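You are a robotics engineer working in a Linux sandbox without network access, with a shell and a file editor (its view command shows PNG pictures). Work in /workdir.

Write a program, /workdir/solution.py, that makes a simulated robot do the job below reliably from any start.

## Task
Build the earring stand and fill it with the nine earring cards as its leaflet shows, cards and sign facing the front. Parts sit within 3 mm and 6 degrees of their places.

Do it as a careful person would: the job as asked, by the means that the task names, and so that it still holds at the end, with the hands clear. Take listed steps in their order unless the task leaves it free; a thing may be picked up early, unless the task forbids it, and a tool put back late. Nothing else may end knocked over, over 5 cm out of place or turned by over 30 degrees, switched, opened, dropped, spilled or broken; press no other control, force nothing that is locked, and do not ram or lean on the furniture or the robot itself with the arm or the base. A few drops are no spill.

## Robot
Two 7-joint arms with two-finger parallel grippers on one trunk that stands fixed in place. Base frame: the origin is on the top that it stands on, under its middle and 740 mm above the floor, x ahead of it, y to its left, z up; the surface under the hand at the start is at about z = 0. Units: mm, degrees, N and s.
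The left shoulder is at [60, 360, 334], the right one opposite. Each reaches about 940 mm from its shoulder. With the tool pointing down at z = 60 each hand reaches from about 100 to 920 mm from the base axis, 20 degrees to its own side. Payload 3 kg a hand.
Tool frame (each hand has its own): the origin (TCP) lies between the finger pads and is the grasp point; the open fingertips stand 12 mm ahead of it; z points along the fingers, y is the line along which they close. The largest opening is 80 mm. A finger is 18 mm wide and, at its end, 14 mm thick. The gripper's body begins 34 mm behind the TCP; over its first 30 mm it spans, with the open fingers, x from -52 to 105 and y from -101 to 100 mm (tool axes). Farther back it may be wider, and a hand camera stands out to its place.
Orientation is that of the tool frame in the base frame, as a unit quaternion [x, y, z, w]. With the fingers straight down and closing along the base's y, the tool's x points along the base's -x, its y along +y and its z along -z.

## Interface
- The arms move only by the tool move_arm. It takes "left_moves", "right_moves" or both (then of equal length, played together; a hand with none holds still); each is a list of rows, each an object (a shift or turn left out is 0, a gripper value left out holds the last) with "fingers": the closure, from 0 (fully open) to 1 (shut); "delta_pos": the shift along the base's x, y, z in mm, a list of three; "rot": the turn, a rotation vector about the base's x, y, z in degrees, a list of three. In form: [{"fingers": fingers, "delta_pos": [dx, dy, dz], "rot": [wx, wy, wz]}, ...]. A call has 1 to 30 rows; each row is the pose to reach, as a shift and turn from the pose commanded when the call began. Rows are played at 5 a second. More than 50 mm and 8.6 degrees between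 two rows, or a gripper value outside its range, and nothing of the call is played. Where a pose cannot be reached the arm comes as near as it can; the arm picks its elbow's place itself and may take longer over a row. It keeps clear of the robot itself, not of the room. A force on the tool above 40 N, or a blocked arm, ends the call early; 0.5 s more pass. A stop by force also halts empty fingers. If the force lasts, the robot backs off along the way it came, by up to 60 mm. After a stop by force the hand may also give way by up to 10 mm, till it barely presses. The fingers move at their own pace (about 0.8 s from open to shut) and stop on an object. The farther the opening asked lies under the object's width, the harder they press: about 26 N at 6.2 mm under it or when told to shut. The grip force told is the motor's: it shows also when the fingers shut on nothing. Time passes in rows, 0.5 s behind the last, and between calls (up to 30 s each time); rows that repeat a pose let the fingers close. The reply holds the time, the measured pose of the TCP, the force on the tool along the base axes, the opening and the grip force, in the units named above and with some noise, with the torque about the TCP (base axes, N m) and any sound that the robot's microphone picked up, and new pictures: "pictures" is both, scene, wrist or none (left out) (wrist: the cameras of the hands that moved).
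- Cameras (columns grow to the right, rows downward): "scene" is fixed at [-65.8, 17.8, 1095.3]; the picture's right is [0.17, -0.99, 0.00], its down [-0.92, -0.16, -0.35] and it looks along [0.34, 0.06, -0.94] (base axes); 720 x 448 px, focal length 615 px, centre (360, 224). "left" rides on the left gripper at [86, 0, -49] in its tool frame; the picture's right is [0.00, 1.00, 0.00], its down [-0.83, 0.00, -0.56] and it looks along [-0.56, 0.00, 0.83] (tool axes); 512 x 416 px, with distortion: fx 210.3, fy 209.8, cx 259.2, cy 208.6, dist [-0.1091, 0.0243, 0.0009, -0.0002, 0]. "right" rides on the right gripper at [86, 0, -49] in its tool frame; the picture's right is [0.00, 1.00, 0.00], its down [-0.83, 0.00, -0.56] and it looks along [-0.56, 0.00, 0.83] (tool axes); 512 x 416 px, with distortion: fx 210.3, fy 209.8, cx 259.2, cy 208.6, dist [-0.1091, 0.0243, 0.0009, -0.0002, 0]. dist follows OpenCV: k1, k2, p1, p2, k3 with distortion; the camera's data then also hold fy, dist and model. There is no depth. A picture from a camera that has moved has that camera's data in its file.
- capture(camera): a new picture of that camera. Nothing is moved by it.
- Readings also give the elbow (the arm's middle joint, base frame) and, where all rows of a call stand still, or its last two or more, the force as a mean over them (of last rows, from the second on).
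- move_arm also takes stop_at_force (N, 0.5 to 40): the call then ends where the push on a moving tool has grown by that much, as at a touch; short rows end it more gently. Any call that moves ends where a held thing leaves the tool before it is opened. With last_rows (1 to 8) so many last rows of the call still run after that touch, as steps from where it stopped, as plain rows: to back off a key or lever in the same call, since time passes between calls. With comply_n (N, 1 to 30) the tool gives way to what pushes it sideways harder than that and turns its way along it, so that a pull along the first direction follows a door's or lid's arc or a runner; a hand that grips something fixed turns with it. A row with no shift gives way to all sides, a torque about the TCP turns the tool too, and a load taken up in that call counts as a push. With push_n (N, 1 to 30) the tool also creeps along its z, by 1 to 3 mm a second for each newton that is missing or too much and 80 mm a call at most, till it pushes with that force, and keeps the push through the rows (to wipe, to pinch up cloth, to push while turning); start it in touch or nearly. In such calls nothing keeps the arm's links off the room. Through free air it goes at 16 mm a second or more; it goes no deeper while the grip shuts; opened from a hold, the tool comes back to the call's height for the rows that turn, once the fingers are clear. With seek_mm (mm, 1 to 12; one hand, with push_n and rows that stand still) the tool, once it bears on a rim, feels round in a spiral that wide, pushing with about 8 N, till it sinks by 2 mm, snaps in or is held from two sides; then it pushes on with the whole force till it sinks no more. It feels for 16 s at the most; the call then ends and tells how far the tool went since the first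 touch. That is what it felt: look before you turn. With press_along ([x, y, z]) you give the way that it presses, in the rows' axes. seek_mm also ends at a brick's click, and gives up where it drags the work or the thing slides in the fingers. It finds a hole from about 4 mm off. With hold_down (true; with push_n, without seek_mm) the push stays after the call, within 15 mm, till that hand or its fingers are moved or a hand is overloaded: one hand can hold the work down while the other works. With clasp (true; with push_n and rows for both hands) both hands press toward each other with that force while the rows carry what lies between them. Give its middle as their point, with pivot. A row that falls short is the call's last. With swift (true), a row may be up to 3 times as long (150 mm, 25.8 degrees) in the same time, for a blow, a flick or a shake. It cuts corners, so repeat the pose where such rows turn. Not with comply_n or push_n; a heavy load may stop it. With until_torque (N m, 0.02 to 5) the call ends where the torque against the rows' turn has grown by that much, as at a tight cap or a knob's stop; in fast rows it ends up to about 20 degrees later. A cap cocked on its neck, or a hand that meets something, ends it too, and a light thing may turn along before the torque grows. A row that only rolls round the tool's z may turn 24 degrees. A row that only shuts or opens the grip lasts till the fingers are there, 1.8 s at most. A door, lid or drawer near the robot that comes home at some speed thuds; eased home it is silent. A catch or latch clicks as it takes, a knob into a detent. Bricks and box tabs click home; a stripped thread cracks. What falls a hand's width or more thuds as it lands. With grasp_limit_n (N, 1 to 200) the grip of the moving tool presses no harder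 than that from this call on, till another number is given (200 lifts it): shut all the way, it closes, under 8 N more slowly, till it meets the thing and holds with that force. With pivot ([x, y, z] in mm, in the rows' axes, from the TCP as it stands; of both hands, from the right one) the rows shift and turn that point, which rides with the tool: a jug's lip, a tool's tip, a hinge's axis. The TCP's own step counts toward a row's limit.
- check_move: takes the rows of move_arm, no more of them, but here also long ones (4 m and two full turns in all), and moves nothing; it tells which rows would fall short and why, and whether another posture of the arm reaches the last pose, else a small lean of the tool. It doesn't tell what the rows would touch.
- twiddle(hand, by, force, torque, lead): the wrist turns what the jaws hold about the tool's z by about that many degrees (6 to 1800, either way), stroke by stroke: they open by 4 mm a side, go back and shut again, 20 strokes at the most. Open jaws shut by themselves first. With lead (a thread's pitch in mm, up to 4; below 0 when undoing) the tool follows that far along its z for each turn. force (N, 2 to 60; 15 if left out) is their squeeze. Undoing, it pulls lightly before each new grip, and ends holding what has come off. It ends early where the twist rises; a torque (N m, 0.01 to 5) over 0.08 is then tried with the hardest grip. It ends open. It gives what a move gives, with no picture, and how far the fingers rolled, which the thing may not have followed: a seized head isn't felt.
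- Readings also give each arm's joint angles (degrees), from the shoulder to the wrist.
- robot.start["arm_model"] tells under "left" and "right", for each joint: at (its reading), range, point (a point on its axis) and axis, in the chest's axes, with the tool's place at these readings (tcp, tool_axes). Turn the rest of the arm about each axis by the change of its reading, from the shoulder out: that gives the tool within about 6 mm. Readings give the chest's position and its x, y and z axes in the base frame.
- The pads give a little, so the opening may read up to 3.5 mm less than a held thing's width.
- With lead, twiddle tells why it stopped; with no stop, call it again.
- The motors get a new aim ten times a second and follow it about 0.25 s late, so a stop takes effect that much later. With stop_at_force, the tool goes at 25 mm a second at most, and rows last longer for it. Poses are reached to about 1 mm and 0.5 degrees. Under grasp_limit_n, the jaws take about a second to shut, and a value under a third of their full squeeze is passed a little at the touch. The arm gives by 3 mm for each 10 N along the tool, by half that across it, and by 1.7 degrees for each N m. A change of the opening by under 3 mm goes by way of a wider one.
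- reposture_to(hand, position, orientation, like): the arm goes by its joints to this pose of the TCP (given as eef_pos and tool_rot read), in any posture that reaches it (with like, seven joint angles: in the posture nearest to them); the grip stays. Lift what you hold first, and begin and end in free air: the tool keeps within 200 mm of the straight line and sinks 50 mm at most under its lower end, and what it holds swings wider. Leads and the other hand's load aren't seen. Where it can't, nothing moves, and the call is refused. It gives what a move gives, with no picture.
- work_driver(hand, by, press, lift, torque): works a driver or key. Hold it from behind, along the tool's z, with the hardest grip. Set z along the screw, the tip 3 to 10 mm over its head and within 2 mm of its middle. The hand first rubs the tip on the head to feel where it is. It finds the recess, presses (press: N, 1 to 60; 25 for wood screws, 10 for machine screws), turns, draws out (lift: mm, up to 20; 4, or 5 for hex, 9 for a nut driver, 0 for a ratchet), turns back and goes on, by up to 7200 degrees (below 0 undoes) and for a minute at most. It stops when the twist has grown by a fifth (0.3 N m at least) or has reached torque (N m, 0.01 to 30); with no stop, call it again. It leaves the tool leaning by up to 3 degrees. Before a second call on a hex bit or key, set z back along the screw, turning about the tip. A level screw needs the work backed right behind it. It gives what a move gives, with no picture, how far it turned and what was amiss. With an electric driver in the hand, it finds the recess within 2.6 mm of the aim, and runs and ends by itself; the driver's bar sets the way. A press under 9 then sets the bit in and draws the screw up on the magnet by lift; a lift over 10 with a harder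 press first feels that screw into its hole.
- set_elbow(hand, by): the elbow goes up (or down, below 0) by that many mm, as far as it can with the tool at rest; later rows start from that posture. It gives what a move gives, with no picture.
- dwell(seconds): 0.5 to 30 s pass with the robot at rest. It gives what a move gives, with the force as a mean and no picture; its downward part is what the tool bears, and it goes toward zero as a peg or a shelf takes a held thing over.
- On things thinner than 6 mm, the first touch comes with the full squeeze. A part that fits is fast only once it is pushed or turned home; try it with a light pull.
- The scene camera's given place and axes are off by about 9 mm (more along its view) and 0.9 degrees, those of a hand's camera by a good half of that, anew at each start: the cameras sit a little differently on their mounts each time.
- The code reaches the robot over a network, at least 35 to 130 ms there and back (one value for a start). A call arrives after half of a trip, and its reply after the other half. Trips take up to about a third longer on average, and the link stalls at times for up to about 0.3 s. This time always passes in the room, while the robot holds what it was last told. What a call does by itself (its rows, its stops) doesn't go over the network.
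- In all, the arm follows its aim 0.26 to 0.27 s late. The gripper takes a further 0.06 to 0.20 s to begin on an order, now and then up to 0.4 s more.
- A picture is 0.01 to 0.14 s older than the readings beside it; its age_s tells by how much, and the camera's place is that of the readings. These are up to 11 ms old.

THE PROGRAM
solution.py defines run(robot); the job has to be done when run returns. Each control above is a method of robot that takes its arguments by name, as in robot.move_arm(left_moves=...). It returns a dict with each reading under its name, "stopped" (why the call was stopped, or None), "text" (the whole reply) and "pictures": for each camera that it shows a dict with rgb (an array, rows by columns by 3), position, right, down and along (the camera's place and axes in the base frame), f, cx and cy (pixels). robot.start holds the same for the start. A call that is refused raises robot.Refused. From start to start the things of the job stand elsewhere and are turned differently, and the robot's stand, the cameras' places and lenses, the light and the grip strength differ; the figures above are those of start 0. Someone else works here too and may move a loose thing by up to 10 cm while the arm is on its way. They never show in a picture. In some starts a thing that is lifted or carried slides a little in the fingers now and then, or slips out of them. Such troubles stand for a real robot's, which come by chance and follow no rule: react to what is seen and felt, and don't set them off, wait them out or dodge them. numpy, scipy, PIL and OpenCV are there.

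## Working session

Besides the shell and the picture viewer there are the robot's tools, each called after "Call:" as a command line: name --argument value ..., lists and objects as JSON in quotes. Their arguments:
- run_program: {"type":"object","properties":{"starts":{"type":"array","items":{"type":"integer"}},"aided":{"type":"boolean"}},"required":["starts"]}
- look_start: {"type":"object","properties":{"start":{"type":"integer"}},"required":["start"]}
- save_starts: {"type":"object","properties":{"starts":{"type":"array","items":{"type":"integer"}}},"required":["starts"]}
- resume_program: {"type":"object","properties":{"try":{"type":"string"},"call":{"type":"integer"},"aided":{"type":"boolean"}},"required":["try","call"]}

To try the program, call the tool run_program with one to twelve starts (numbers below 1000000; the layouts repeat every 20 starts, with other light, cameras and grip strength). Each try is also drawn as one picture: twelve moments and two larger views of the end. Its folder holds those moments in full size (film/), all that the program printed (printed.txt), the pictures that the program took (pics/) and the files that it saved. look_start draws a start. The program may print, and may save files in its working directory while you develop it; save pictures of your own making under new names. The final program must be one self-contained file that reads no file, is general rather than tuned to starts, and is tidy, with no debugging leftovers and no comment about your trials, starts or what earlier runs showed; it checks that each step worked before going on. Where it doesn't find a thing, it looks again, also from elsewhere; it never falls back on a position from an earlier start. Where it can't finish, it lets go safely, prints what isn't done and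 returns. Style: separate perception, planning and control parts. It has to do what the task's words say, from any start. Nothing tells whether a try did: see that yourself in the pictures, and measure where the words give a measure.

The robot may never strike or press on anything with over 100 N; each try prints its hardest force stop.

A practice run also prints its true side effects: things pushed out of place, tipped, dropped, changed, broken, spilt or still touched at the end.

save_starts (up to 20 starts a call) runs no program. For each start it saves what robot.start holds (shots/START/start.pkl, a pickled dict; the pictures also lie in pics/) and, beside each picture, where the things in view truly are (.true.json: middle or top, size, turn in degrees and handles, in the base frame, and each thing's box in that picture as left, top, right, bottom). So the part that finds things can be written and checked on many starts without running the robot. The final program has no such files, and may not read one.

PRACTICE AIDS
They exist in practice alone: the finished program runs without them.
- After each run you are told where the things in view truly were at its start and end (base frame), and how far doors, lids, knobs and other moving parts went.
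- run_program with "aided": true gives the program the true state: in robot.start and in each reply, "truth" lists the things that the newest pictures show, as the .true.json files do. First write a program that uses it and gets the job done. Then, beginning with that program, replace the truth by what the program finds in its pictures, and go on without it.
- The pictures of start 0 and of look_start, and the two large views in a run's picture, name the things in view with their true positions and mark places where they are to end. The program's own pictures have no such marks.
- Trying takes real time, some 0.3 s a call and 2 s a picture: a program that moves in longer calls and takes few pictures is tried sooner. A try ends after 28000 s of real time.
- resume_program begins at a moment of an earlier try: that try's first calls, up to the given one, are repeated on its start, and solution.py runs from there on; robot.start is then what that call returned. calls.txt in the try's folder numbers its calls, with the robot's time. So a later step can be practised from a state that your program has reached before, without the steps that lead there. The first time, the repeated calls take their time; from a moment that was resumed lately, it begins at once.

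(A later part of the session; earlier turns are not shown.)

```bash
cd /workdir && cat dev/src/00_*.py dev/src/10_*.py
```

```text
"""Builds the earring stand and fills it with its nine cards, as the leaflet shows.

The file has five parts: geometry, the shapes of the kit and of the robot, perception, planning and control.
The job at the end ties them together. Lengths are in mm, angles in degrees, poses are 4 x 4 matrices.
"""
import functools
import heapq
import itertools
from dataclasses import dataclass, field, replace

import cv2
import numpy as np
from scipy.spatial.transform import Rotation

HANDS = ("left", "right")
OTHER = {"left": "right", "right": "left"}
SIDES = (1, -1)
X, Y, Z = np.eye(3)


class Trouble(Exception):
    """A step did not work out."""


class Astray(Trouble):
    """A part has slipped out of the fingers, or is not where it was."""

    def __init__(self, part, how):
        super().__init__(f"the {part.name} {how}")
        self.part = part


# ======================================================================================================
# Geometry
# ======================================================================================================

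def pose_of(position, rotation=None):
    pose = np.eye(4)
    pose[:3, 3] = position
    if rotation is not None:
        pose[:3, :3] = rotation
    return pose


def shift(x=0.0, y=0.0, z=0.0):
    return pose_of((x, y, z))


def turn(x=0.0, y=0.0, z=0.0):
    return pose_of((0, 0, 0), cv2.Rodrigues(np.radians([float(x), y, z]))[0])


def motion(six):
    """The pose for a shift and a rotation vector."""
    return shift(*six[:3]) @ turn(*six[3:])


def six_of(pose):
    return np.r_[pose[:3, 3], Rotation.from_matrix(pose[:3, :3]).as_rotvec(degrees=True)]


def inverse(pose):
    return pose_of(-pose[:3, :3].T @ pose[:3, 3], pose[:3, :3].T)


def carry(pose, points):
    return np.asarray(points) @ pose[:3, :3].T + pose[:3, 3]


def apart(a, b):
    """The distance and the angle between two poses."""
    six = six_of(inverse(a) @ b)
    return length(six[:3]), length(six[3:])


def between(a, b, share):
    """The pose at that share of the straight way from a to b."""
    return a @ motion(six_of(inverse(a) @ b) * share)


def spun(pose, degrees):
    """The pose turned about the upright through its origin."""
    return pose_of(pose[:3, 3], turn(z=degrees)[:3, :3] @ pose[:3, :3])


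def turn_about(point, x=0.0, y=0.0, z=0.0):
    return shift(*point) @ turn(x, y, z) @ inverse(shift(*point))


def lattice(xs, ys, zs):
    return np.array(list(itertools.product(xs, ys, zs)), float)


def both_ways(*values):
    return sorted({side * value for value in values for side in SIDES})


def heading(pose):
    return np.degrees(np.arctan2(pose[1, 0], pose[0, 0]))


def dot(a, b):
    return np.einsum("...i,...i->...", a, b)


def length(vectors):
    return np.sqrt(dot(vectors, vectors))


def unit(vectors):
    return vectors / np.maximum(length(vectors), 1e-9)[..., None]


@dataclass
class Solids:
    """Turned boxes: middles, axes (as columns), half sizes and a radius added all round. A ball has no size."""
    middle: np.ndarray
    axes: np.ndarray
    half: np.ndarray
    radius: np.ndarray

    @staticmethod
    def boxes(spans):
        """From rows of (x from, x to, y from, y to, z from, z to)."""
        spans = np.array(spans, float).reshape(-1, 3, 2)
        return Solids(spans.mean(2), np.tile(np.eye(3), (len(spans), 1, 1)), np.abs(np.diff(spans)[..., 0]) / 2,
                      np.zeros(len(spans)))

    @staticmethod
    def balls(rows):
        """From rows of (x, y, z, radius)."""
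        rows = np.reshape(rows, (-1, 4))
        return Solids.boxes(np.repeat(rows[:, :3], 2, axis=1)).grown(rows[:, 3])

    @staticmethod
    def join(groups):
        groups = [vars(group).values() for group in (Solids.boxes([]), *groups)]
        return Solids(*map(np.concatenate, zip(*groups)))

    def at(self, poses):
        """These solids at one pose, or at each of several poses."""
        poses = np.reshape(poses, (-1, 1, 4, 4))
        middle = (poses[..., :3, :3] @ self.middle[..., None])[..., 0] + poses[..., :3, 3]
        return Solids(middle.reshape(-1, 3), (poses[..., :3, :3] @ self.axes).reshape(-1, 3, 3),
                      np.tile(self.half, (len(poses), 1)), np.tile(self.radius, len(poses)))

    def grown(self, margin):
        return replace(self, radius=self.radius + margin)

    def distances(self, points):
        """From each point (rows) to each solid (columns)."""
        local = np.tensordot(points, self.axes, (1, 1)) - np.einsum("bi,bij->bj", self.middle, self.axes)
        return length(np.maximum(np.abs(local) - self.half, 0)) - self.radius

    def gaps(self, others, enough):
        """For each solid the least gap to the others (below 0: the overlap), or `enough` if it is wider."""
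        gaps = np.full(len(self.middle), float(enough))
        rough = others.distances(self.middle) - (length(self.half) + self.radius)[:, None]
        i, j = np.nonzero(rough < enough)
        a, b = self.half[i], others.half[j]
        rot = self.axes[i].transpose(0, 2, 1) @ others.axes[j]
        t = np.einsum("ni,nij->nj", others.middle[j] - self.middle[i], self.axes[i])
        size = np.abs(rot)
        gap = np.maximum(np.abs(t) - a - dot(size, b[:, None]),
                         np.abs(np.einsum("ni,nij->nj", t, rot)) - b - np.einsum("ni,nij->nj", a, size)).max(1)
        for (m, m1, m2), (n, n1, n2) in itertools.product(((0, 1, 2), (1, 2, 0), (2, 0, 1)), repeat=2):
            sine = np.hypot(rot[:, m1, n], rot[:, m2, n])
            across = (np.abs(t[:, m2] * rot[:, m1, n] - t[:, m1] * rot[:, m2, n])
                      - a[:, m1] * size[:, m2, n] - a[:, m2] * size[:, m1, n]
                      - b[:, n1] * size[:, m, n2] - b[:, n2] * size[:, m, n1])
            gap = np.where(sine > 0.05, np.maximum(gap, across / np.maximum(sine, 0.05)), gap)
        gap = np.maximum(gap, length(np.maximum(np.abs(t) - a, 0)) - length(b))
        np.minimum.at(gaps, i, np.maximum(gap - self.radius[i] - others.radius[j], rough[i, j]))
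        return gaps

    def hide(self, eye, points):
        """Which of the points lie behind a solid, seen from the eye."""
        hidden = np.zeros(len(points), bool)
        rays = points - eye
        offset = self.middle - eye
        reach = length(self.half) + self.radius
        along = unit(rays) @ offset.T
        i, j = np.nonzero((dot(offset, offset) - along ** 2 < reach ** 2) & (along > -reach))
        origin = np.einsum("bi,bij->bj", -offset, self.axes)[j]
        ray = np.einsum("ni,nij->nj", rays[i], self.axes[j])
        ray[np.abs(ray) < 1e-9] = 1e-9
        middle, spread = -origin / ray, (self.half + self.radius[:, None])[j] / np.abs(ray)
        enter, leave = (middle - spread).max(1, initial=0), (middle + spread).min(1, initial=1)
        hidden[i[enter < leave]] = True
        return hidden
# ======================================================================================================
# Shapes. A part's origin is the middle of its foot; on the finished stand its x points to the back.
# ======================================================================================================

@dataclass
class Edges:
    """Points on convex edges, each with the edge's direction and the normals and widths of its two faces."""
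    point: np.ndarray
    along: np.ndarray
    normals: np.ndarray
    widths: np.ndarray


def box_edges(span, sign):
    """The edges of a box (sign 1), or of a hollow (sign -1) that opens in any of its faces."""
    span, axes = np.reshape(span, (3, 2)).astype(float), np.eye(3)
    size = span[:, 1] - span[:, 0]
    for k, end_i, end_j in itertools.product(range(3), (0, 1), (0, 1)):
        i, j = (k + 1) % 3, (k + 2) % 3
        first, second = axes[i] * (2 * end_i - 1), axes[j] * (2 * end_j - 1)
        faces = ([((first, second), (size[j], size[i]))] if sign > 0 else
                 [((first, -second), (6.0, size[i])), ((-first, second), (size[j], 6.0))])
        count = int(2.2 * np.sqrt(max(size[k] - 4, 0)))
        for place in span[k, 0] + 1.5 + (size[k] - 3) * (np.arange(count) + 0.5) / max(count, 1):
            point = axes[k] * place + axes[i] * span[i, end_i] + axes[j] * span[j, end_j]
            yield from ((point, axes[k], normals, widths) for normals, widths in faces)


def radial(degrees):
    return turn(z=degrees)[:3, 0]


def hole_edges(middle, radius):
    for angle in range(0, 360, 24):
        yield middle + radius * radial(angle), radial(angle + 90), (Z, -radial(angle)), (6.0, 12.0)


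def rod_edges(radius, height):
    for angle in range(0, 360, 15):
        out = radial(angle)
        for z in np.linspace(3, height - 3, 30):
            yield radius * out + z * Z, Z, (radial(angle - 7.5), radial(angle + 7.5)), (45.0, 45.0)
        for z, normal in ((0.0, -Z), (height, Z)):
            yield (radius - 0.7) * out + z * Z, radial(angle + 90), (normal, out), (2 * radius, height)


@dataclass
class Marking:
    """Points on one face (holes, earrings, lettering) that differ in colour from the plain points near them."""
    normal: np.ndarray
    points: np.ndarray
    plain: np.ndarray


HALF_TURNS = ((180, 0, 0), (0, 180, 0), (0, 0, 180))


class Shape:
    """A kind of thing: boxes, less hollows, of one material. Its flips are the turns about its middle
    that leave its outline as it is, so that only its markings tell them apart."""

    def __init__(self, material, boxes, hollows=(), edges=(), markings=(), flips=()):
        self.material, self.markings = material, markings
        self.solids = self.core = Solids.boxes(boxes)
        self.hollows = Solids.boxes(hollows)
        spans = np.reshape(boxes, (-1, 3, 2))
        self.low, self.high = spans[..., 0].min(0), spans[..., 1].max(0)
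        self.middle = (self.low + self.high) / 2
        self.corners = lattice(*zip(self.low, self.high))
        self.flips = [turn_about(self.middle, *flip) for flip in flips]
        rows = [row for span in boxes for row in box_edges(span, 1)]
        rows += [row for span in hollows for row in box_edges(span, -1)]
        self.edges = Edges(*map(np.array, zip(*self.convex(rows), *edges)))
        inner = np.random.default_rng(0).uniform(0.1, 0.9, (200, 3)) * (self.high - self.low) + self.low
        self.inner = inner[self.holds(inner)][:100]

    def holds(self, points):
        return ((self.core.distances(points) <= 0).any(1)) & ~(self.hollows.distances(points) <= 0).any(1)

    def convex(self, rows):
        point, _, normals, _ = map(np.array, zip(*rows))
        full = [self.holds(point + 0.1 * (a * normals[:, 0] + b * normals[:, 1])) for a in (-1, 1) for b in (-1, 1)]
        return itertools.compress(rows, full[0] & ~np.any(full[1:], axis=0))


def rod_shape(material, radius, height):
    shape = Shape(material, [(-radius, radius, -radius, radius, 0, height)])
    shape.edges = Edges(*map(np.array, zip(*rod_edges(radius, height))))
    shape.core = Solids.boxes([])
    return shape


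def card_shape(material):
    front = Marking(-X, lattice([-2], both_ways(7, 9.5, 13.5, 16), (22, 24, 26)), lattice([-1], both_ways(6, 20), (13, 53)))
    shape = Shape(material, [(-0.75, 0.75, -25, 25, 0, 66)], markings=[front], flips=HALF_TURNS)
    shape.solids = Solids.join([shape.core, EARRINGS])
    shape.inner = shape.inner[EARRINGS.distances(shape.inner)[:, 0] > 2]
    return shape


STEPS = ((-47, 52), (0, 86), (47, 120))
CARD_PITCH = 59
CARD_AT_REST = shift(0.4) @ turn(y=-4.5)
EARRINGS = Solids.boxes([(-4.5, 0, -20, 20, 19, 49)])

BASE = Shape("walnut", [(-85, 85, -115, 115, 0, 26)],
             [(-59.2, 42.2, 97 * side - 3.45, 97 * side + 3.45, 6, 26) for side in SIDES],
             [row for side in SIDES for row in hole_edges((70, 60 * side, 26), 6.3)],
             [Marking(Z, lattice((68, 72), both_ways(60), [26]), lattice([70], both_ways(45, 75), [26])),
              Marking(Z, lattice((-54, -48), both_ways(97), [26]), lattice([-51], both_ways(87, 107), [26]))],
             flips=[(0, 0, 180)])
CHEEK = Shape("birch", [(-50, 50, -3, 3, 0, 20), (-63.5, -24.7, -3, 3, 20, 52), (-24.7, 22.3, -3, 3, 20, 86),
                        (22.3, 63.5, -3, 3, 20, 120)], [(x - 9.5, x + 9.5, -3, 3, z - 8, z) for x, z in STEPS])
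RAIL = Shape("walnut", [(-9, 9, -112, 112, 0, 19)],
             [(-9, 9, 97 * side - 3.75, 97 * side + 3.75, 0, 5) for side in SIDES]
             + [(-2.7, 2.7, CARD_PITCH * k - 27, CARD_PITCH * k + 27, 9, 19) for k in (-1, 0, 1)],
             markings=[Marking(Z, lattice([0], both_ways(0, 15, 44, 59, 74), [18.5]),
                               lattice(both_ways(6), both_ways(0, 30, 59, 100), [19])),
                       Marking(-Z, lattice(both_ways(0, 4), both_ways(97), [1]), lattice([0], both_ways(87, 107), [0]))],
             flips=[(0, roll, 0) for roll in (90, 180, 270)])
POST = rod_shape("birch", 6, 212)
SIGN = Shape("birch", [(-11, 11, -80, 80, 0, 36)],
             markings=[Marking(-X, lattice([-11], range(-66, 67, 12), (9, 27)), lattice([-11], both_ways(77), (2, 10, 18, 26, 34))),
                       Marking(-Z, lattice(both_ways(2), both_ways(58, 62), [0]), lattice([0], both_ways(20, 40), [0]))],
             flips=HALF_TURNS)
CARDS = {"hoop": card_shape("black"), "drop": card_shape("kraft"), "daisy": card_shape("white")}
HOLDER = Shape("grey", [(-95, 95, -40, 40, 0, 26)])
RACK = Shape("grey", [(-61.5, 61.5, -94.3, 94.3, 0, 17)])
LEAFLET = Shape("white", [(-2, 150, -227, 227, 0, 315)])
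LEAFLET_LEAN = 28

HAND = Solids.boxes([(-20, 20, -95, 95, -45, -35), (-24, 24, -102, 102, -82, -45), (-33, 33, -102, 102, -125, -82),
                     (-53, -20, -19, 19, -82, -45)])
CAMERA = Solids.boxes([(72, 111, -22, 22, -84, -46), (25, 80, -12, 12, -101, -68)])
FINGERTIP = 12.0
WIDEST = 80.0


def fixtures(wall):
    """The table, the camera's mast, the wall ahead, and the bound that the arms keep to on the right."""
    return Solids.boxes([(-500, 1500, -2000, 2000, -100, 0), (-80, 55, -55, 55, 0, 1200),
                         (wall, 1500, -2000, 2000, 0, 2000), (-500, 1500, -1500, -835, 0, 2000)])


def finger_solids(opening, tip=FINGERTIP):
    spans = ((0, 14, -7, tip), (6, 21, -15, -7), (12, 27, -36, -15))
    return Solids.boxes([(-10, 10, side * (opening / 2 + inner), side * (opening / 2 + outer), back, front)
                         for side in SIDES for inner, outer, back, front in spans])


def hand_solids(opening, tip=FINGERTIP):
    return Solids.join([HAND, CAMERA, finger_solids(opening, tip)])


@dataclass(eq=False)
class Thing:
    """Something in the room. `carrier` is the block or the base that it stands in, and moves with."""
    name: str
    shape: Shape
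    pose: np.ndarray
    carrier: "Thing" = None

    @property
    def middle(self):
        return carry(self.pose, self.shape.middle)


def solids_of(things):
    return Solids.join(thing.shape.solids.at(thing.pose) for thing in things)
```

```bash
cd /workdir && cat dev/src/20_*.py dev/src/21_*.py
```

```text
# ======================================================================================================
# Perception
# ======================================================================================================

GIVEN_MOUNT = shift(86, 0, -49.3) @ turn(z=90) @ turn(x=-34.23)

# A tone is a colour told against the table's, in logarithms: lightness, warmth and greenness.
# Each material has a spread, and a tone in the light and one in the shade.
TO_TONE = np.array([[1 / 3, 1 / 3, 1 / 3], [1, 0, -1], [-0.5, 1, -0.5]], np.float32)
MATERIALS = {
    "table": ((0.22, 0.06, 0.03), (-0.05, 0.01, 0.0), (-0.45, 0.03, 0.0)),
    "walnut": ((0.30, 0.11, 0.03), (-0.80, 0.64, -0.035), (-1.40, 0.47, -0.04)),
    "birch": ((0.30, 0.12, 0.03), (-0.15, 0.64, 0.04), (-0.75, 0.53, 0.025)),
    "grey": ((0.30, 0.07, 0.035), (-0.85, 0.20, -0.015), (-1.40, 0.17, -0.02)),
    "black": ((0.30, 0.10, 0.045), (-1.35, 0.23, -0.01), (-1.85, 0.25, -0.01)),
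    "kraft": ((0.30, 0.14, 0.035), (-0.50, 0.68, 0.03), (-1.15, 0.66, 0.02)),
    "white": ((0.30, 0.08, 0.03), (0.10, 0.29, 0.0), (-0.55, 0.30, 0.0)),
}


def likeness(tones, material):
    """Near 1 where a tone may be that material's, near 0 where not."""
    spread, *means = np.float32(MATERIALS[material])
    lit, shaded = ((tones - mean) / spread for mean in means)
    return 1 / (1 + (np.minimum(dot(lit, lit), dot(shaded, shaded)) / 2.5) ** 3)


def contrast(tones, others):
    """From 0 to 1: how clearly the tones differ from the others."""
    return np.minimum(length((tones - others) * np.float32((2.0, 3.5, 6.0))), 1)


@dataclass(eq=False)
class View:
    """A picture of a hand camera. All views of one camera share its mount, which is refined in place;
    `slack` takes up what is left of this view's pose error, and `cover` is the robot as it stood."""
    picture: dict
    tool: np.ndarray
    mount: np.ndarray
    cover: Solids
    slack: np.ndarray = field(default_factory=shift)

    def __post_init__(self):
        logs = np.log(self.picture["rgb"][::4, ::4].reshape(-1, 3) + np.float32(10))
        blueness = logs[:, 2] - logs[:, 0]
        self.table_colour = np.median(logs[blueness > np.percentile(blueness, 97) - 0.07], axis=0)

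    @property
    def pose(self):
        return self.tool @ self.mount @ self.slack

    def pixels(self, points):
        """Where the points show; far outside the picture if they lie outside the lens's field."""
        lens = self.picture
        local = carry(inverse(self.pose).astype(points.dtype), points)
        depth = np.maximum(local[..., 2], 1e-3)
        x, y = np.clip(local[..., 0] / depth, -3, 3), np.clip(local[..., 1] / depth, -3, 3)
        k1, k2, p1, p2, k3 = map(float, lens["dist"])
        r = x * x + y * y
        gain = 1 + r * (k1 + r * (k2 + r * k3))
        u = (x * gain + 2 * p1 * x * y + p2 * (r + 2 * x * x)) * lens["f"] + lens["cx"] - 0.5
        v = (y * gain + 2 * p2 * x * y + p1 * (r + 2 * y * y)) * lens["fy"] + lens["cy"] - 0.5
        return np.stack([np.where(r < 4, u, -999), v], -1)

    def frames(self, pixels, border=6):
        rows, columns = self.picture["rgb"].shape[:2]
        return np.all((pixels > border) & (pixels < (columns - 1 - border, rows - 1 - border)), axis=-1)

    def shows(self, points, cover):
        """Which points lie in the picture and are hidden neither by the robot nor by the cover."""
        shown = self.frames(self.pixels(points))
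        shown[shown] = ~Solids.join([self.cover.grown(2.5), cover]).hide(self.pose[:3, 3], points[shown])
        return shown

    def colours(self, pixels, method=cv2.INTER_LINEAR):
        if not pixels.size:
            return np.zeros(pixels.shape[:-1] + (3,), np.float32)
        grid = pixels.reshape(len(pixels), -1, 2).astype(np.float32)
        colours = cv2.remap(self.picture["rgb"].astype(np.float32), grid, None, method, borderMode=cv2.BORDER_REPLICATE)
        return np.maximum(colours, 0).reshape(pixels.shape[:-1] + (3,))

    def tones_of(self, colours):
        return (np.log(colours + 10) - self.table_colour) @ TO_TONE.T

    def tones(self, points):
        return self.tones_of(self.colours(self.pixels(points)))
class Outline:
    """The points of a thing's edges that a view shows. On a rim the thing ends; `out` points away from it."""

    def __init__(self, thing, view, things):
        edges, eye = thing.shape.edges, carry(inverse(thing.pose), view.pose[:3, 3])
        rays = unit(eye - edges.point)
        facing = dot(edges.normals, rays[:, None])
        breadths = np.abs(facing) * edges.widths
        rim = (facing.max(1) > 0) & (facing.min(1) <= 0)
        crease = ((facing.min(1) > 0) & (dot(edges.normals[:, 0], edges.normals[:, 1]) < 0.5)
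                  & (breadths.min(1) * view.picture["f"] > 3 * length(eye - edges.point)))
        keep = np.flatnonzero(rim | crease)
        keep = keep[~thing.shape.core.hide(eye, edges.point[keep] + 0.05 * edges.normals[keep].sum(1))]
        cover = solids_of(other for other in things if other is not thing).grown(1.5)
        keep = keep[view.shows(carry(thing.pose, edges.point[keep]), cover)]
        out = unit(np.cross(edges.along[keep], rays[keep]))
        out *= np.where(dot(out, edges.normals[keep].sum(1)) < 0, -1, 1)[:, None]
        self.thing, self.view = thing, view
        self.rim, self.breadth = rim[keep], breadths[keep].sum(1)
        self.local = edges.point[keep], edges.along[keep], out
        self.update()

    def update(self):
        """Follows a small change of the thing's or the view's pose."""
        point, along, out = self.local
        rotation = self.thing.pose[:3, :3]
        self.point, self.out = carry(self.thing.pose, point), out @ rotation.T
        self.pixel, ahead, outside = self.view.pixels(self.point + 0.1 * np.array([0 * out, along @ rotation.T, self.out]))
        self.tangent = unit(ahead - self.pixel)
        across = outside - self.pixel
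        across -= self.tangent * dot(across, self.tangent)[:, None]
        self.normal, self.scale = unit(across), np.maximum(length(across) / 0.1, 0.05)

    def measure(self, reach):
        """Looks up to `reach` pixels to both sides for the picture's edge: its place and how much it counts."""
        steps = np.arange(-reach - 1.5, reach + 1.6, 0.5)
        lines = self.pixel[:, None] + self.normal[:, None] * steps[:, None]
        strips = lines[:, None] + np.array([-1.0, 0, 1])[:, None, None] * self.tangent[:, None, None]
        profile = self.view.colours(strips, cv2.INTER_CUBIC).mean(1)
        slope = length((profile[:, 3:] - profile[:, :-3]) @ TO_TONE.T * (1.7, 1.5, 1.5))
        steps = steps[2:-3] + 0.25
        before, here, after = slope[:, :-2], slope[:, 1:-1], slope[:, 2:]
        peaks = np.sqrt(here) * (here >= before) * (here > after) * np.exp(-0.5 * (steps / reach) ** 2)
        own = likeness(self.view.tones_of(profile[self.rim]), self.thing.shape.material)
        peaks[self.rim] *= 1 + 0.7 * (own[:, :-5] - own[:, 5:])
        best = np.arange(len(peaks)), peaks.argmax(1)
        bend = np.maximum(2 * here[best] - before[best] - after[best], 1e-3)
        offset = steps[best[1]] + np.clip(0.25 * (after[best] - before[best]) / bend, -0.25, 0.25)
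        self.found = self.pixel + self.normal * offset[:, None]
        self.worth = (peaks[best] > 0) * np.clip((here[best] - 4) / 12, 0, 1)

    def misses(self):
        return dot(self.found - self.pixel, self.normal)

    def slopes(self, frame):
        """How many pixels each point goes outward for a mm or a degree of motion in the frame."""
        push = self.out * self.scale[:, None]
        return np.c_[push @ frame[:3, :3], np.radians(np.cross(self.point - frame[:3, 3], push) @ frame[:3, :3])]


class Freedom:
    """Things that may shift and turn together, in the axes of a frame and by about the given spread."""

    def __init__(self, things, frame, spread):
        self.things, self.frame, self.spread = things, frame, np.maximum(spread, 1e-3)
        self.origins = [inverse(frame) @ thing.pose for thing in things]
        self.six = np.zeros(6)
        self.covariance = np.diag(self.spread ** 2)

    def set(self, six):
        self.six = six
        for thing, origin in zip(self.things, self.origins):
            thing.pose = self.frame @ motion(six) @ origin

    def doubt(self):
        """The standard deviation of the worst known corner."""
        arms = np.concatenate([carry(origin, t.shape.corners) for t, origin in zip(self.things, self.origins)])
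        slopes = [np.c_[np.eye(3), np.radians(np.cross(np.eye(3), arm).T)] for arm in arms]
        return np.sqrt(max(np.trace(slope @ self.covariance @ slope.T) for slope in slopes))


def search(freedom, views, things, random, trials=450):
    """Moves the free things to where their rims part their own colour from another one, trying many poses."""
    best = freedom.six[None]
    for narrowing, pixels in ((1.2, 12.0), (0.5, 8.0), (0.25, 5.0), (0.12, 3.5), (0.06, 2.5)):
        noise = random.normal(0, freedom.spread, (trials, 6))
        single = np.eye(6)[random.choice(6, trials // 3, p=freedom.spread / freedom.spread.sum())]
        noise *= np.r_[np.zeros((len(best), 6)), 1.2 * single, np.full((trials, 6), narrowing)][:trials]
        sixes = np.resize(best, (trials, 6)) + noise
        turns = freedom.frame[:3, :3] @ Rotation.from_rotvec(sixes[:, 3:], degrees=True).as_matrix()
        shifts = carry(freedom.frame, sixes[:, :3])
        to_frame = inverse(freedom.frame @ motion(freedom.six))
        outlines = [Outline(thing, view, things) for thing in freedom.things for view in views]
        stride = sum(line.rim.sum() for line in outlines) // 160 + 1
        scores = [np.zeros((trials, 1))]
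        for line in outlines:
            rim = np.flatnonzero(line.rim)[::stride]
            far = random.uniform(1.2, pixels, len(rim)) / line.scale[rim]
            offsets = np.array([-np.minimum(far, line.breadth[rim] / 2), far])
            probes = carry(to_frame, line.point[rim] + offsets[..., None] * line.out[rim]).reshape(-1, 3)
            tones = line.view.tones((probes @ turns.transpose(0, 2, 1) + shifts[:, None]).astype(np.float32))
            inside, outside = np.split(tones, 2, axis=1)
            own = likeness(inside, line.thing.shape.material)
            scores.append((0.15 + 0.85 * own) * (0.25 + 0.75 * contrast(inside, outside)))
        score = np.concatenate(scores, axis=1).mean(1) - 0.002 * np.sum((sixes / freedom.spread) ** 2, axis=1)
        best = sixes[np.argsort(-score)[:6]]
        freedom.set(best[0])


VIEW_SPREAD = np.array([0.4, 0.4, 0.4, 0.08, 0.08, 0.08])
MOUNT_SPREAD = np.array([6.0, 6.0, 6.0, 0.5, 0.5, 0.5])


def refine(freedoms, views, things, anchors=(), reaches=(3.0, 2.0, 1.5), mounts=()):
    """Fits the free things, the views' slack and the given mounts to the edges in the pictures.
    The anchors stay where they are and so tie the views down."""
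    owners = {thing: k for k, freedom in enumerate(freedoms) for thing in freedom.things}
    spreads = np.concatenate([f.spread for f in freedoms] + [VIEW_SPREAD] * len(views) + [MOUNT_SPREAD] * len(mounts))
    for reach in reaches:
        outlines = [Outline(thing, view, things) for thing in (*owners, *anchors) for view in views]
        outlines = [line for line in outlines if len(line.point)]
        for line in outlines:
            line.measure(reach)
        for tolerance in (reach / 2, reach / 3, reach / 4):
            state = np.concatenate([f.six for f in freedoms] + [six_of(view.slack) for view in views]
                                   + [six_of(inverse(GIVEN_MOUNT) @ mount) for mount in mounts])
            matrix, vector = np.diag(spreads ** -2), -state / spreads ** 2
            for line in outlines:
                line.update()
                camera = -line.slopes(line.view.pose)
                blocks = {len(freedoms) + views.index(line.view): camera}
                blocks.update({len(freedoms) + len(views) + k: camera
                               for k, mount in enumerate(mounts) if mount is line.view.mount})
                if line.thing in owners:
                    freedom = freedoms[owners[line.thing]]
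                    blocks[owners[line.thing]] = line.slopes(freedom.frame @ shift(*freedom.six[:3]))
                columns = (6 * np.array(list(blocks))[:, None] + np.arange(6)).ravel()
                slopes, misses = np.hstack(list(blocks.values())), line.misses()
                weighted = slopes.T * line.worth / (1 + (misses / tolerance) ** 2)
                matrix[np.ix_(columns, columns)] += weighted @ slopes
                vector[columns] += weighted @ misses
            covariance = np.linalg.inv(matrix)
            steps = iter((covariance @ vector).reshape(-1, 6))
            for k, freedom in enumerate(freedoms):
                freedom.set(freedom.six + next(steps))
                freedom.covariance = covariance[6 * k:6 * k + 6, 6 * k:6 * k + 6]
            for view in views:
                view.slack = view.slack @ motion(next(steps))
            for mount in mounts:
                mount[:] = mount @ motion(next(steps))


def agreement(subjects, views, things):
    """From 0 to 1: how well the pictures bear out the subjects' edges and colours."""
    edges, colours = [np.zeros(5)], [np.zeros(2)]
    for thing, view in itertools.product(subjects, views):
        line = Outline(thing, view, things)
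        line.measure(2.0)
        inside = line.point - line.out * np.minimum(2.5 / line.scale, line.breadth / 2)[:, None]
        own = np.minimum(0.4 + 2 * likeness(view.tones(inside), thing.shape.material), 1)
        edges.append((own * np.minimum(2 * line.worth, 1) * (np.abs(line.misses()) < 1.5))[line.rim])
        inner = carry(thing.pose, thing.shape.inner)
        inner = inner[view.shows(inner, solids_of(other for other in things if other is not thing))]
        colours.append(likeness(view.tones(inner), thing.shape.material))
    return min(np.concatenate(edges).mean(), 1.3 * np.concatenate(colours).mean())


def marking_evidence(thing, pose, views, things):
    """Above 0 if the pictures show the thing's markings where that pose has them, below 0 if they show none there."""
    cover, evidence = solids_of(other for other in things if other is not thing), 0.0
    for marking, view in itertools.product(thing.shape.markings, views):
        points, plain = carry(pose, marking.points), carry(pose, marking.plain)
        ray = view.pose[:3, 3] - points.mean(0)
        weight = (dot(unit(ray), pose[:3, :3] @ marking.normal) - 0.2) * 200 / length(ray) / len(points)
        marked, plain = (view.tones(group[view.shows(group, cover)]) for group in (points, plain))
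        if weight > 0 and len(plain):
            own = np.average(plain, axis=0, weights=likeness(plain, thing.shape.material) + 1e-3)
            evidence += weight * np.sum(contrast(marked, own) - 0.45)
    return evidence


def settle_flip(thing, views, things, margin=0.0):
    """Flips the thing if its markings speak for that by more than the margin. Returns how clear the case is."""
    poses = [thing.pose] + [thing.pose @ flip for flip in thing.shape.flips]
    evidence = [marking_evidence(thing, pose, views, things) + margin * (pose is thing.pose) for pose in poses]
    thing.pose = poses[np.argmax(evidence)]
    return np.diff(sorted([-np.inf, *evidence]))[-1]


FOUND = 0.55


def locate(freedom, views, things, anchors=(), widenings=(1, 1, 1)):
    """Finds the free things near where they are thought to be, and returns the agreement. Each attempt searches
    in the spread times a widening, or not at all if that is 0. Things that aren't found stay where they were."""
    spread, slacks, results = freedom.spread, [view.slack for view in views], []
    for attempt, widening in enumerate(widenings):
        freedom.spread = spread * max(widening, 1)
        if widening:
            search(freedom, views, things, np.random.default_rng(attempt))
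        refine([freedom], views, things, anchors)
        agreed = agreement(freedom.things, views, things)
        results.append((agreed - 0.02 * np.log2(1 + widening), agreed, freedom.six, freedom.covariance,
                        [view.slack for view in views]))
        freedom.set(np.zeros(6))
        for view, slack in zip(views, slacks):
            view.slack = slack
        if agreed > 0.82:
            break
    _, agreed, six, freedom.covariance, slacks = max(results, key=lambda result: result[0])
    freedom.spread = spread
    if agreed > FOUND:
        freedom.set(six)
        for view, slack in zip(views, slacks):
            view.slack = slack
    return agreed
```

```bash
cd /workdir && cat dev/src/22_*.py dev/src/30_*.py
```

```text
def on_table(shift_by, turn_by):
    """The spread of a thing that stays flat on the table."""
    return np.array([shift_by, shift_by, 0, 0, 0, turn_by], float)


def best_views(views, points, count=3):
    """Those views that show the points largest."""
    sizes = [view.shows(points, Solids.boxes([])).mean() / length(view.pose[:3, 3] - points.mean(0)) for view in views]
    return [views[k] for k in np.argsort(sizes)[::-1][:count] if sizes[k] > 0]


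def mean_under(layer, mask):
    """For each cell the layer's mean under the mask, laid with its middle on that cell."""
    return cv2.filter2D(layer, -1, np.float32(mask / mask.sum()), borderType=cv2.BORDER_CONSTANT)


CLUTTER_HEIGHT = 38.0


class Chart:
    """A stretch of the table as seen from straight above, put together from several views."""
    CELL = 3.0

    def __init__(self, views, low=(60, -1000), high=(820, 1000)):
        self.views = views
        self.grid = np.stack(np.meshgrid(*map(np.arange, low, high, [self.CELL] * 2), [0.0], indexing="ij"), -1)[:, :, 0]

    def layer(self, materials, height, cover=Solids.boxes([]), unseen=0.0):
        """For each cell at that height: how much it looks like one of the materials."""
        points = (self.grid + height * Z).astype(np.float32)
        coarse = points[2::4, 2::4]
        total, weights = 1e-6 * unseen, 1e-6
        for view in self.views:
            rays = view.pose[:3, 3] - coarse
            shown = view.shows(coarse.reshape(-1, 3), cover).reshape(coarse.shape[:2])
            weight = cv2.resize(shown * unit(rays)[..., 2] ** 4 * 300 / length(rays), points.shape[1::-1])
            tones = view.tones(points)
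            total = total + weight * np.max([likeness(tones, material) for material in materials], axis=0)
            weights = weights + weight
        return (total / weights).astype(np.float32)

    def peaks(self, score, yaws, reach, spacing, least):
        """Yields the frames at which a pattern fits, the best first. score(cells) rates the pattern at each cell,
        given the places of the cells round it in the pattern's axes."""
        count = int(reach / self.CELL)
        cells = np.moveaxis(np.mgrid[-count:count + 1, -count:count + 1], 0, -1) * self.CELL
        scores, best = np.zeros((2, *self.grid.shape[:2]))
        for yaw in yaws:
            rating = score(cells @ turn(z=yaw)[:2, :2])
            best[rating > scores] = yaw
            scores = np.maximum(scores, rating)
        while scores.max() > least:
            cell = np.unravel_index(scores.argmax(), scores.shape)
            frame = shift(*self.grid[cell]) @ turn(z=best[cell])
            yield frame
            scores[(np.abs(carry(inverse(frame), self.grid))[..., :2] < spacing).all(-1)] = 0

    def spots(self, shape, attitude=None, floor=0.0):
        """Yields the poses at which the shape may lie in that attitude, the likeliest first."""
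        centred = (shift() if attitude is None else attitude) @ shift(*-shape.middle)
        half = np.abs(carry(centred, shape.corners)).max(0)
        layer = self.layer([shape.material] + ["black"] * (shape is RACK), floor + half[2])
        gap = 3 + 0.5 * half[2]

        def score(cells):
            outside = (np.abs(cells) - half[:2]).max(-1)
            return mean_under(layer, outside < 1) - mean_under(layer, (outside > gap) & (outside < gap + 12))

        for frame in self.peaks(score, range(-90, 90, 4), length(half[:2]) + gap + 15, half[:2] + 12, 0.15):
            yield frame @ shift(z=floor + half[2]) @ centred

    def leaflets(self):
        """White boards that lean back from a straight foot on the table."""
        white, table = self.layer(["white"], 0), self.layer(["table"], 0)
        half, limit = LEAFLET.high[1] - 12, self.far_edge() - 90

        def score(cells):
            along = np.abs(cells[..., 1]) < half
            board, before = along & (np.abs(cells[..., 0] - 20) < 20), along & (np.abs(cells[..., 0] + 12) < 12)
            return (mean_under(white, board) * (1 - mean_under(table, board)) * (1 - mean_under(white, before))
                    * (mean_under(table, before) > 0.45) * (self.grid[..., 0] < limit))

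        return [Thing("leaflet", LEAFLET, frame @ turn(y=LEAFLET_LEAN))
                for frame in self.peaks(score, range(-24, 25, 2), half + 20, (200, 2 * half), 0.4)]

    def clutter(self, known):
        """Low boxes over the small things on the table that are none of the known ones."""
        table = self.layer(["table"], CLUTTER_HEIGHT / 2, known.grown(14), unseen=1.0)
        _, _, blobs, _ = cv2.connectedComponentsWithStats(cv2.medianBlur(np.uint8(table < 0.3), 3))
        corners = [(self.grid[i, j], self.grid[i + rows - 1, j + columns - 1])
                   for j, i, columns, rows, area in blobs[1:] if area > 12 and max(rows, columns) < 60]
        return Solids.boxes([(a[0] - 4, b[0] + 4, a[1] - 4, b[1] + 4, 0, CLUTTER_HEIGHT) for a, b in corners
                             if known.distances([(a + b) / 2]).min() > 30])

    def far_edge(self):
        """How far ahead the table reaches."""
        table = cv2.medianBlur(np.uint8(self.layer(["table"], 0) > 0.4), 7)
        return np.percentile((table * self.grid[..., 0]).max(0)[table.any(0)], 92)


def base_at(pose):
    return [Thing("base", BASE, pose)]


def holder_at(pose):
    block = Thing("parts block", HOLDER, pose)
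    return ([block] + [Thing("cheek", CHEEK, pose @ shift(-24, 22 * side, 6), block) for side in SIDES]
            + [Thing("post", POST, pose @ shift(76, 22 * side, 6), block) for side in SIDES])


def rack_at(pose, views):
    """The card block and its cards, each of the kind that its colour tells."""
    group = [Thing("card block", RACK, pose)]
    for row, column in itertools.product((-1, 0, 1), repeat=2):
        slot = pose @ shift(45 * row, CARD_PITCH * column, 5)
        group.append(Thing("card", CARDS["hoop"], slot @ CARD_AT_REST, group[0]))
    for card in group[1:]:
        points = carry(card.pose, card.shape.inner)
        cover = solids_of(other for other in group if other is not card)
        votes = dict.fromkeys(CARDS, 0.0)
        for view in views:
            tones = view.tones(points[view.shows(points, cover)])
            facing = abs(dot(unit(view.pose[:3, 3] - card.middle), card.pose[:3, 0]))
            for kind, shape in CARDS.items():
                votes[kind] += facing ** 2 * likeness(tones, shape.material).sum()
        kind = max(votes, key=votes.get)
        card.name, card.shape = f"{kind} card", CARDS[kind]
    return group


def overlaps(thing, things):
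    others = solids_of(other for other in things if other is not thing)
    return thing.shape.solids.at(thing.pose).gaps(others, 1).min() < -4


def find(build, spots, views, things, yaws=(0,), most=6):
    """Builds a group of things at each spot in turn. Returns the first that the pictures bear out, or []."""
    for spot in itertools.islice(spots, most):
        results = []
        for yaw in yaws:
            frame = shift(*spot[:2, 3]) @ turn(z=heading(spot))
            group = build(spun(spot, yaw))
            near = best_views(views, carry(group[0].pose, group[0].shape.inner))
            if near:
                results.append((locate(Freedom(group, frame, on_table(8, 5)), near, things + group, widenings=(1, 1)), group))
        agreed, group = max(results, key=lambda result: result[0], default=(0, []))
        if agreed > FOUND and not overlaps(group[0], things):
            return group
    return []


def calibrate(base, views, mounts):
    """Finds how the cameras sit on the hands, and where the base is, from views of the base."""
    agreeing = []
    for view in best_views(views, carry(base.pose, BASE.inner), len(views)):
        seen = replace(base)
        freedom = Freedom([seen], seen.pose, (9, 9, 7, 0.4, 0.4, 1.5))
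        if locate(freedom, [view], []) > 0.6 and freedom.doubt() < 6:
            view.slack = view.slack @ inverse(view.pose) @ base.pose @ inverse(seen.pose) @ view.pose
            agreeing.append(view)
        else:
            view.slack = shift()
    refine([Freedom([base], base.pose, on_table(20, 5))], agreeing, [], mounts=mounts)
    settle_flip(base, agreeing, [])
# ======================================================================================================
# Planning
# ======================================================================================================

UPPER_ARM = np.array([82.5, 0.0, 316.0])
FOREARM = np.array([-82.5, 0.0, 384.0])
WRIST_OFFSET = 88.0
TOOL_LENGTH = 207.0
# The arms keep out of postures that reach round the mast, lean far back or bend the hand back onto the forearm.
WORKING_RANGE = np.array([(-115, 115), (-75, 180), (-130, 130), (0, 180), (-125, 125), (-10, 180), (-360, 360)], float)


def spin(axis, degrees):
    """Rotation matrices about y (axis 1) or z (axis 2)."""
    cos, sin = np.cos(np.radians(degrees)), np.sin(np.radians(degrees))
    i, j = (axis + 1) % 3, (axis + 2) % 3
    matrices = np.zeros((len(degrees), 3, 3))
    matrices[:, axis, axis] = 1
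    matrices[:, i, i], matrices[:, i, j], matrices[:, j, i], matrices[:, j, j] = cos, -sin, sin, cos
    return matrices


class Chain:
    """The kinematics of one arm, in terms of its joint readings."""

    def __init__(self, model, chest):
        self.shoulder = np.add(model["point"][0], chest)
        self.signs = np.array([np.sign(model["axis"][0][2]), 1.0] * 4)[:7]
        self.low, self.high = np.clip(np.transpose(model["range"]), *WORKING_RANGE.T)

    def frames(self, joints):
        q = np.reshape(joints, (-1, 7)) * self.signs
        first = spin(2, q[:, 0])
        upper = first @ spin(1, q[:, 1]) @ spin(2, q[:, 2])
        fore = upper @ spin(1, q[:, 3])
        last = fore @ spin(2, q[:, 4]) @ spin(1, q[:, 5])
        elbow = self.shoulder + upper @ UPPER_ARM
        wrist = elbow + fore @ FOREARM
        tool = np.tile(np.eye(4), (len(q), 1, 1))
        tool[:, :3, :3] = last @ spin(2, q[:, 6])
        tool[:, :3, 3] = wrist + last @ (-WRIST_OFFSET, 0, TOOL_LENGTH)
        return first, upper, fore, last, elbow, wrist, tool

    def tools(self, joints):
        return self.frames(joints)[-1]

    def balls(self, joints):
        """Balls (x, y, z, radius) that fill the moving links, from the shoulder to the flange."""
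        first, upper, fore, last, elbow, wrist, _ = self.frames(joints)
        aside = self.signs[0] * Y
        balls = [(self.shoulder + y * first @ aside + z * upper @ Z, 58) for y, z in
                 ((-76, 0), (-25, 0), (25, 0), (76, 0), (30, 65), (0, 125), (0, 180), (0, 240))]
        balls += [(elbow + upper @ ((-40, 0, -40) + 35 * aside), 55), (elbow + fore @ ((-40, 0, 40) - 35 * aside), 55)]
        balls += [(elbow + y * upper @ aside, 55) for y in (-58, 0, 58)]
        balls += [(wrist + y * last @ aside - z * fore @ Z, r) for y, z, r in
                  ((0, 305, 58), (0, 230, 58), (45, 180, 42), (78, 130, 32), (90, 75, 34), (82, 0, 52), (15, 0, 54))]
        balls += [(wrist + last @ (-WRIST_OFFSET, 0, z), r) for z, r in ((-35, 49), (15, 49), (70, 52))]
        return np.stack([np.c_[middle, np.full(len(middle), radius)] for middle, radius in balls], 1)

    def foot(self):
        """Balls that fill the column under the shoulder."""
        x, y, _ = self.shoulder
        return np.array([(x - 20, y, 15, 95), (x, y, 85, 66), (x, y, 130, 62), (x, y, 175, 58), (x, y, 220, 58), (x, y, 270, 70)], float)

    def postures(self, tool):
        """All the postures that reach the pose, for a fine row of angles of the last joint."""
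        q7 = np.arange(self.low[6], self.high[6], 2.0) * self.signs[6]
        last = tool[:3, :3] @ spin(2, -q7)
        reach = tool[:3, 3] - last @ (-WRIST_OFFSET, 0, TOOL_LENGTH) - self.shoulder
        a, b = np.linalg.norm(UPPER_ARM), np.linalg.norm(FOREARM)
        with np.errstate(invalid="ignore"):
            q4 = np.degrees(np.arccos((dot(reach, reach) - a * a - b * b) / (2 * a * b))
                            + np.arcsin(UPPER_ARM[0] / a) - np.arcsin(FOREARM[0] / b))
            in_fore = spin(1, -q4) @ UPPER_ARM + FOREARM
            in_last = np.einsum("nij,ni->nj", last, reach)
            swing = np.degrees(np.arccos(in_fore[:, 2] / np.hypot(in_last[:, 0], in_last[:, 2])))
        found = []
        for side in (1, -1):
            q6 = side * swing - np.degrees(np.arctan2(in_last[:, 0], in_last[:, 2]))
            rolled = np.einsum("nij,nj->ni", spin(1, q6), in_last) * np.sign(in_fore[:, :1])
            q5 = -np.degrees(np.arctan2(rolled[:, 1], rolled[:, 0]))
            upper = last @ spin(1, -q6) @ spin(2, -q5) @ spin(1, -q4)
            for lean in (1, -1):
                q1 = np.degrees(np.arctan2(lean * upper[:, 1, 2], lean * upper[:, 0, 2]))
                q2 = lean * np.degrees(np.arccos(np.clip(upper[:, 2, 2], -1, 1)))
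                q3 = np.degrees(np.arctan2(lean * upper[:, 2, 1], -lean * upper[:, 2, 0]))
                found.append(np.stack([q1, q2, q3, q4, q5, q6, q7], 1) * self.signs)
        found = np.concatenate(found)
        return found[np.all((found > self.low + 1) & (found < self.high - 1), axis=1)]

    def strain(self, joints):
        """How awkward postures are: near the joints' ends, stretched out, or with the elbow far back or aside."""
        room = np.minimum(joints - self.low, self.high - joints)
        room[:, 3] = np.minimum(room[:, 3], (joints[:, 3] - 35) / 4)
        return (4 * np.sum(np.maximum(1 - room / (20, 20, 20, 10, 20, 12, 20), 0) ** 2, axis=1)
                + (joints[:, 2] / 80) ** 2 + (joints[:, 4] / 90) ** 2 + ((joints[:, 6] + 45) / 300) ** 2)


@dataclass(eq=False)
class Arm:
    """What is known of one arm. `aim` is the commanded pose, `grip` the pose of the load in the tool frame,
    `trail` are its last postures, and `booked` its next ones, which the other arm leaves room for."""
    hand: str
    chain: Chain
    mount: np.ndarray = field(default_factory=GIVEN_MOUNT.copy)
    tool: np.ndarray = None
    aim: np.ndarray = None
    joints: np.ndarray = None
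    opening: float = WIDEST
    load: Thing = None
    grip: np.ndarray = None
    grasp: "Grasp" = None
    trail: tuple = ()
    booked: tuple = ()

    @property
    def side(self):
        return np.sign(self.chain.shoulder[1])

    @property
    def parked(self):
        """A posture high up at the arm's own side, out of the other arm's way."""
        return np.array([40.0 * self.side * self.chain.signs[0], -40, 0, 122, 0, 98, -30])

    @property
    def held(self):
        """The grasp as the load now lies in it."""
        return replace(self.grasp, pose=inverse(self.grip))

    def gripper(self):
        """The hand and its load, in the tool frame."""
        load = [self.load.shape.solids.at(self.grip)] if self.load else []
        return Solids.join([hand_solids(self.opening)] + load)

    def solids(self, joints=None, margin=0.0):
        """The arm as it stands or in a given posture, with a margin round its links."""
        tool = self.tool if joints is None else self.chain.tools(joints)
        links = np.r_[self.chain.foot(), self.chain.balls(self.joints if joints is None else joints)[0]]
        return Solids.join([Solids.balls(links).grown(margin), hand_solids(self.opening).at(tool)])


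@dataclass
class Scene:
    arms: dict
    fixtures: Solids = None
    things: list = field(default_factory=list)

    def partner(self, arm):
        return self.arms[OTHER[arm.hand]]

    def group(self, thing):
        """The thing's carrier with all that it carries."""
        carrier = thing.carrier or thing
        return [carrier] + [other for other in self.things if other.carrier is carrier]

    def obstacles(self, arm, without=(), partner_postures=None):
        things = [thing for thing in self.things if thing is not arm.load and thing not in without]
        partner = self.partner(arm)
        postures = partner_postures or [None, *partner.booked]
        return Solids.join([self.fixtures, solids_of(things), *(partner.solids(joints, 22.0) for joints in postures)])
```

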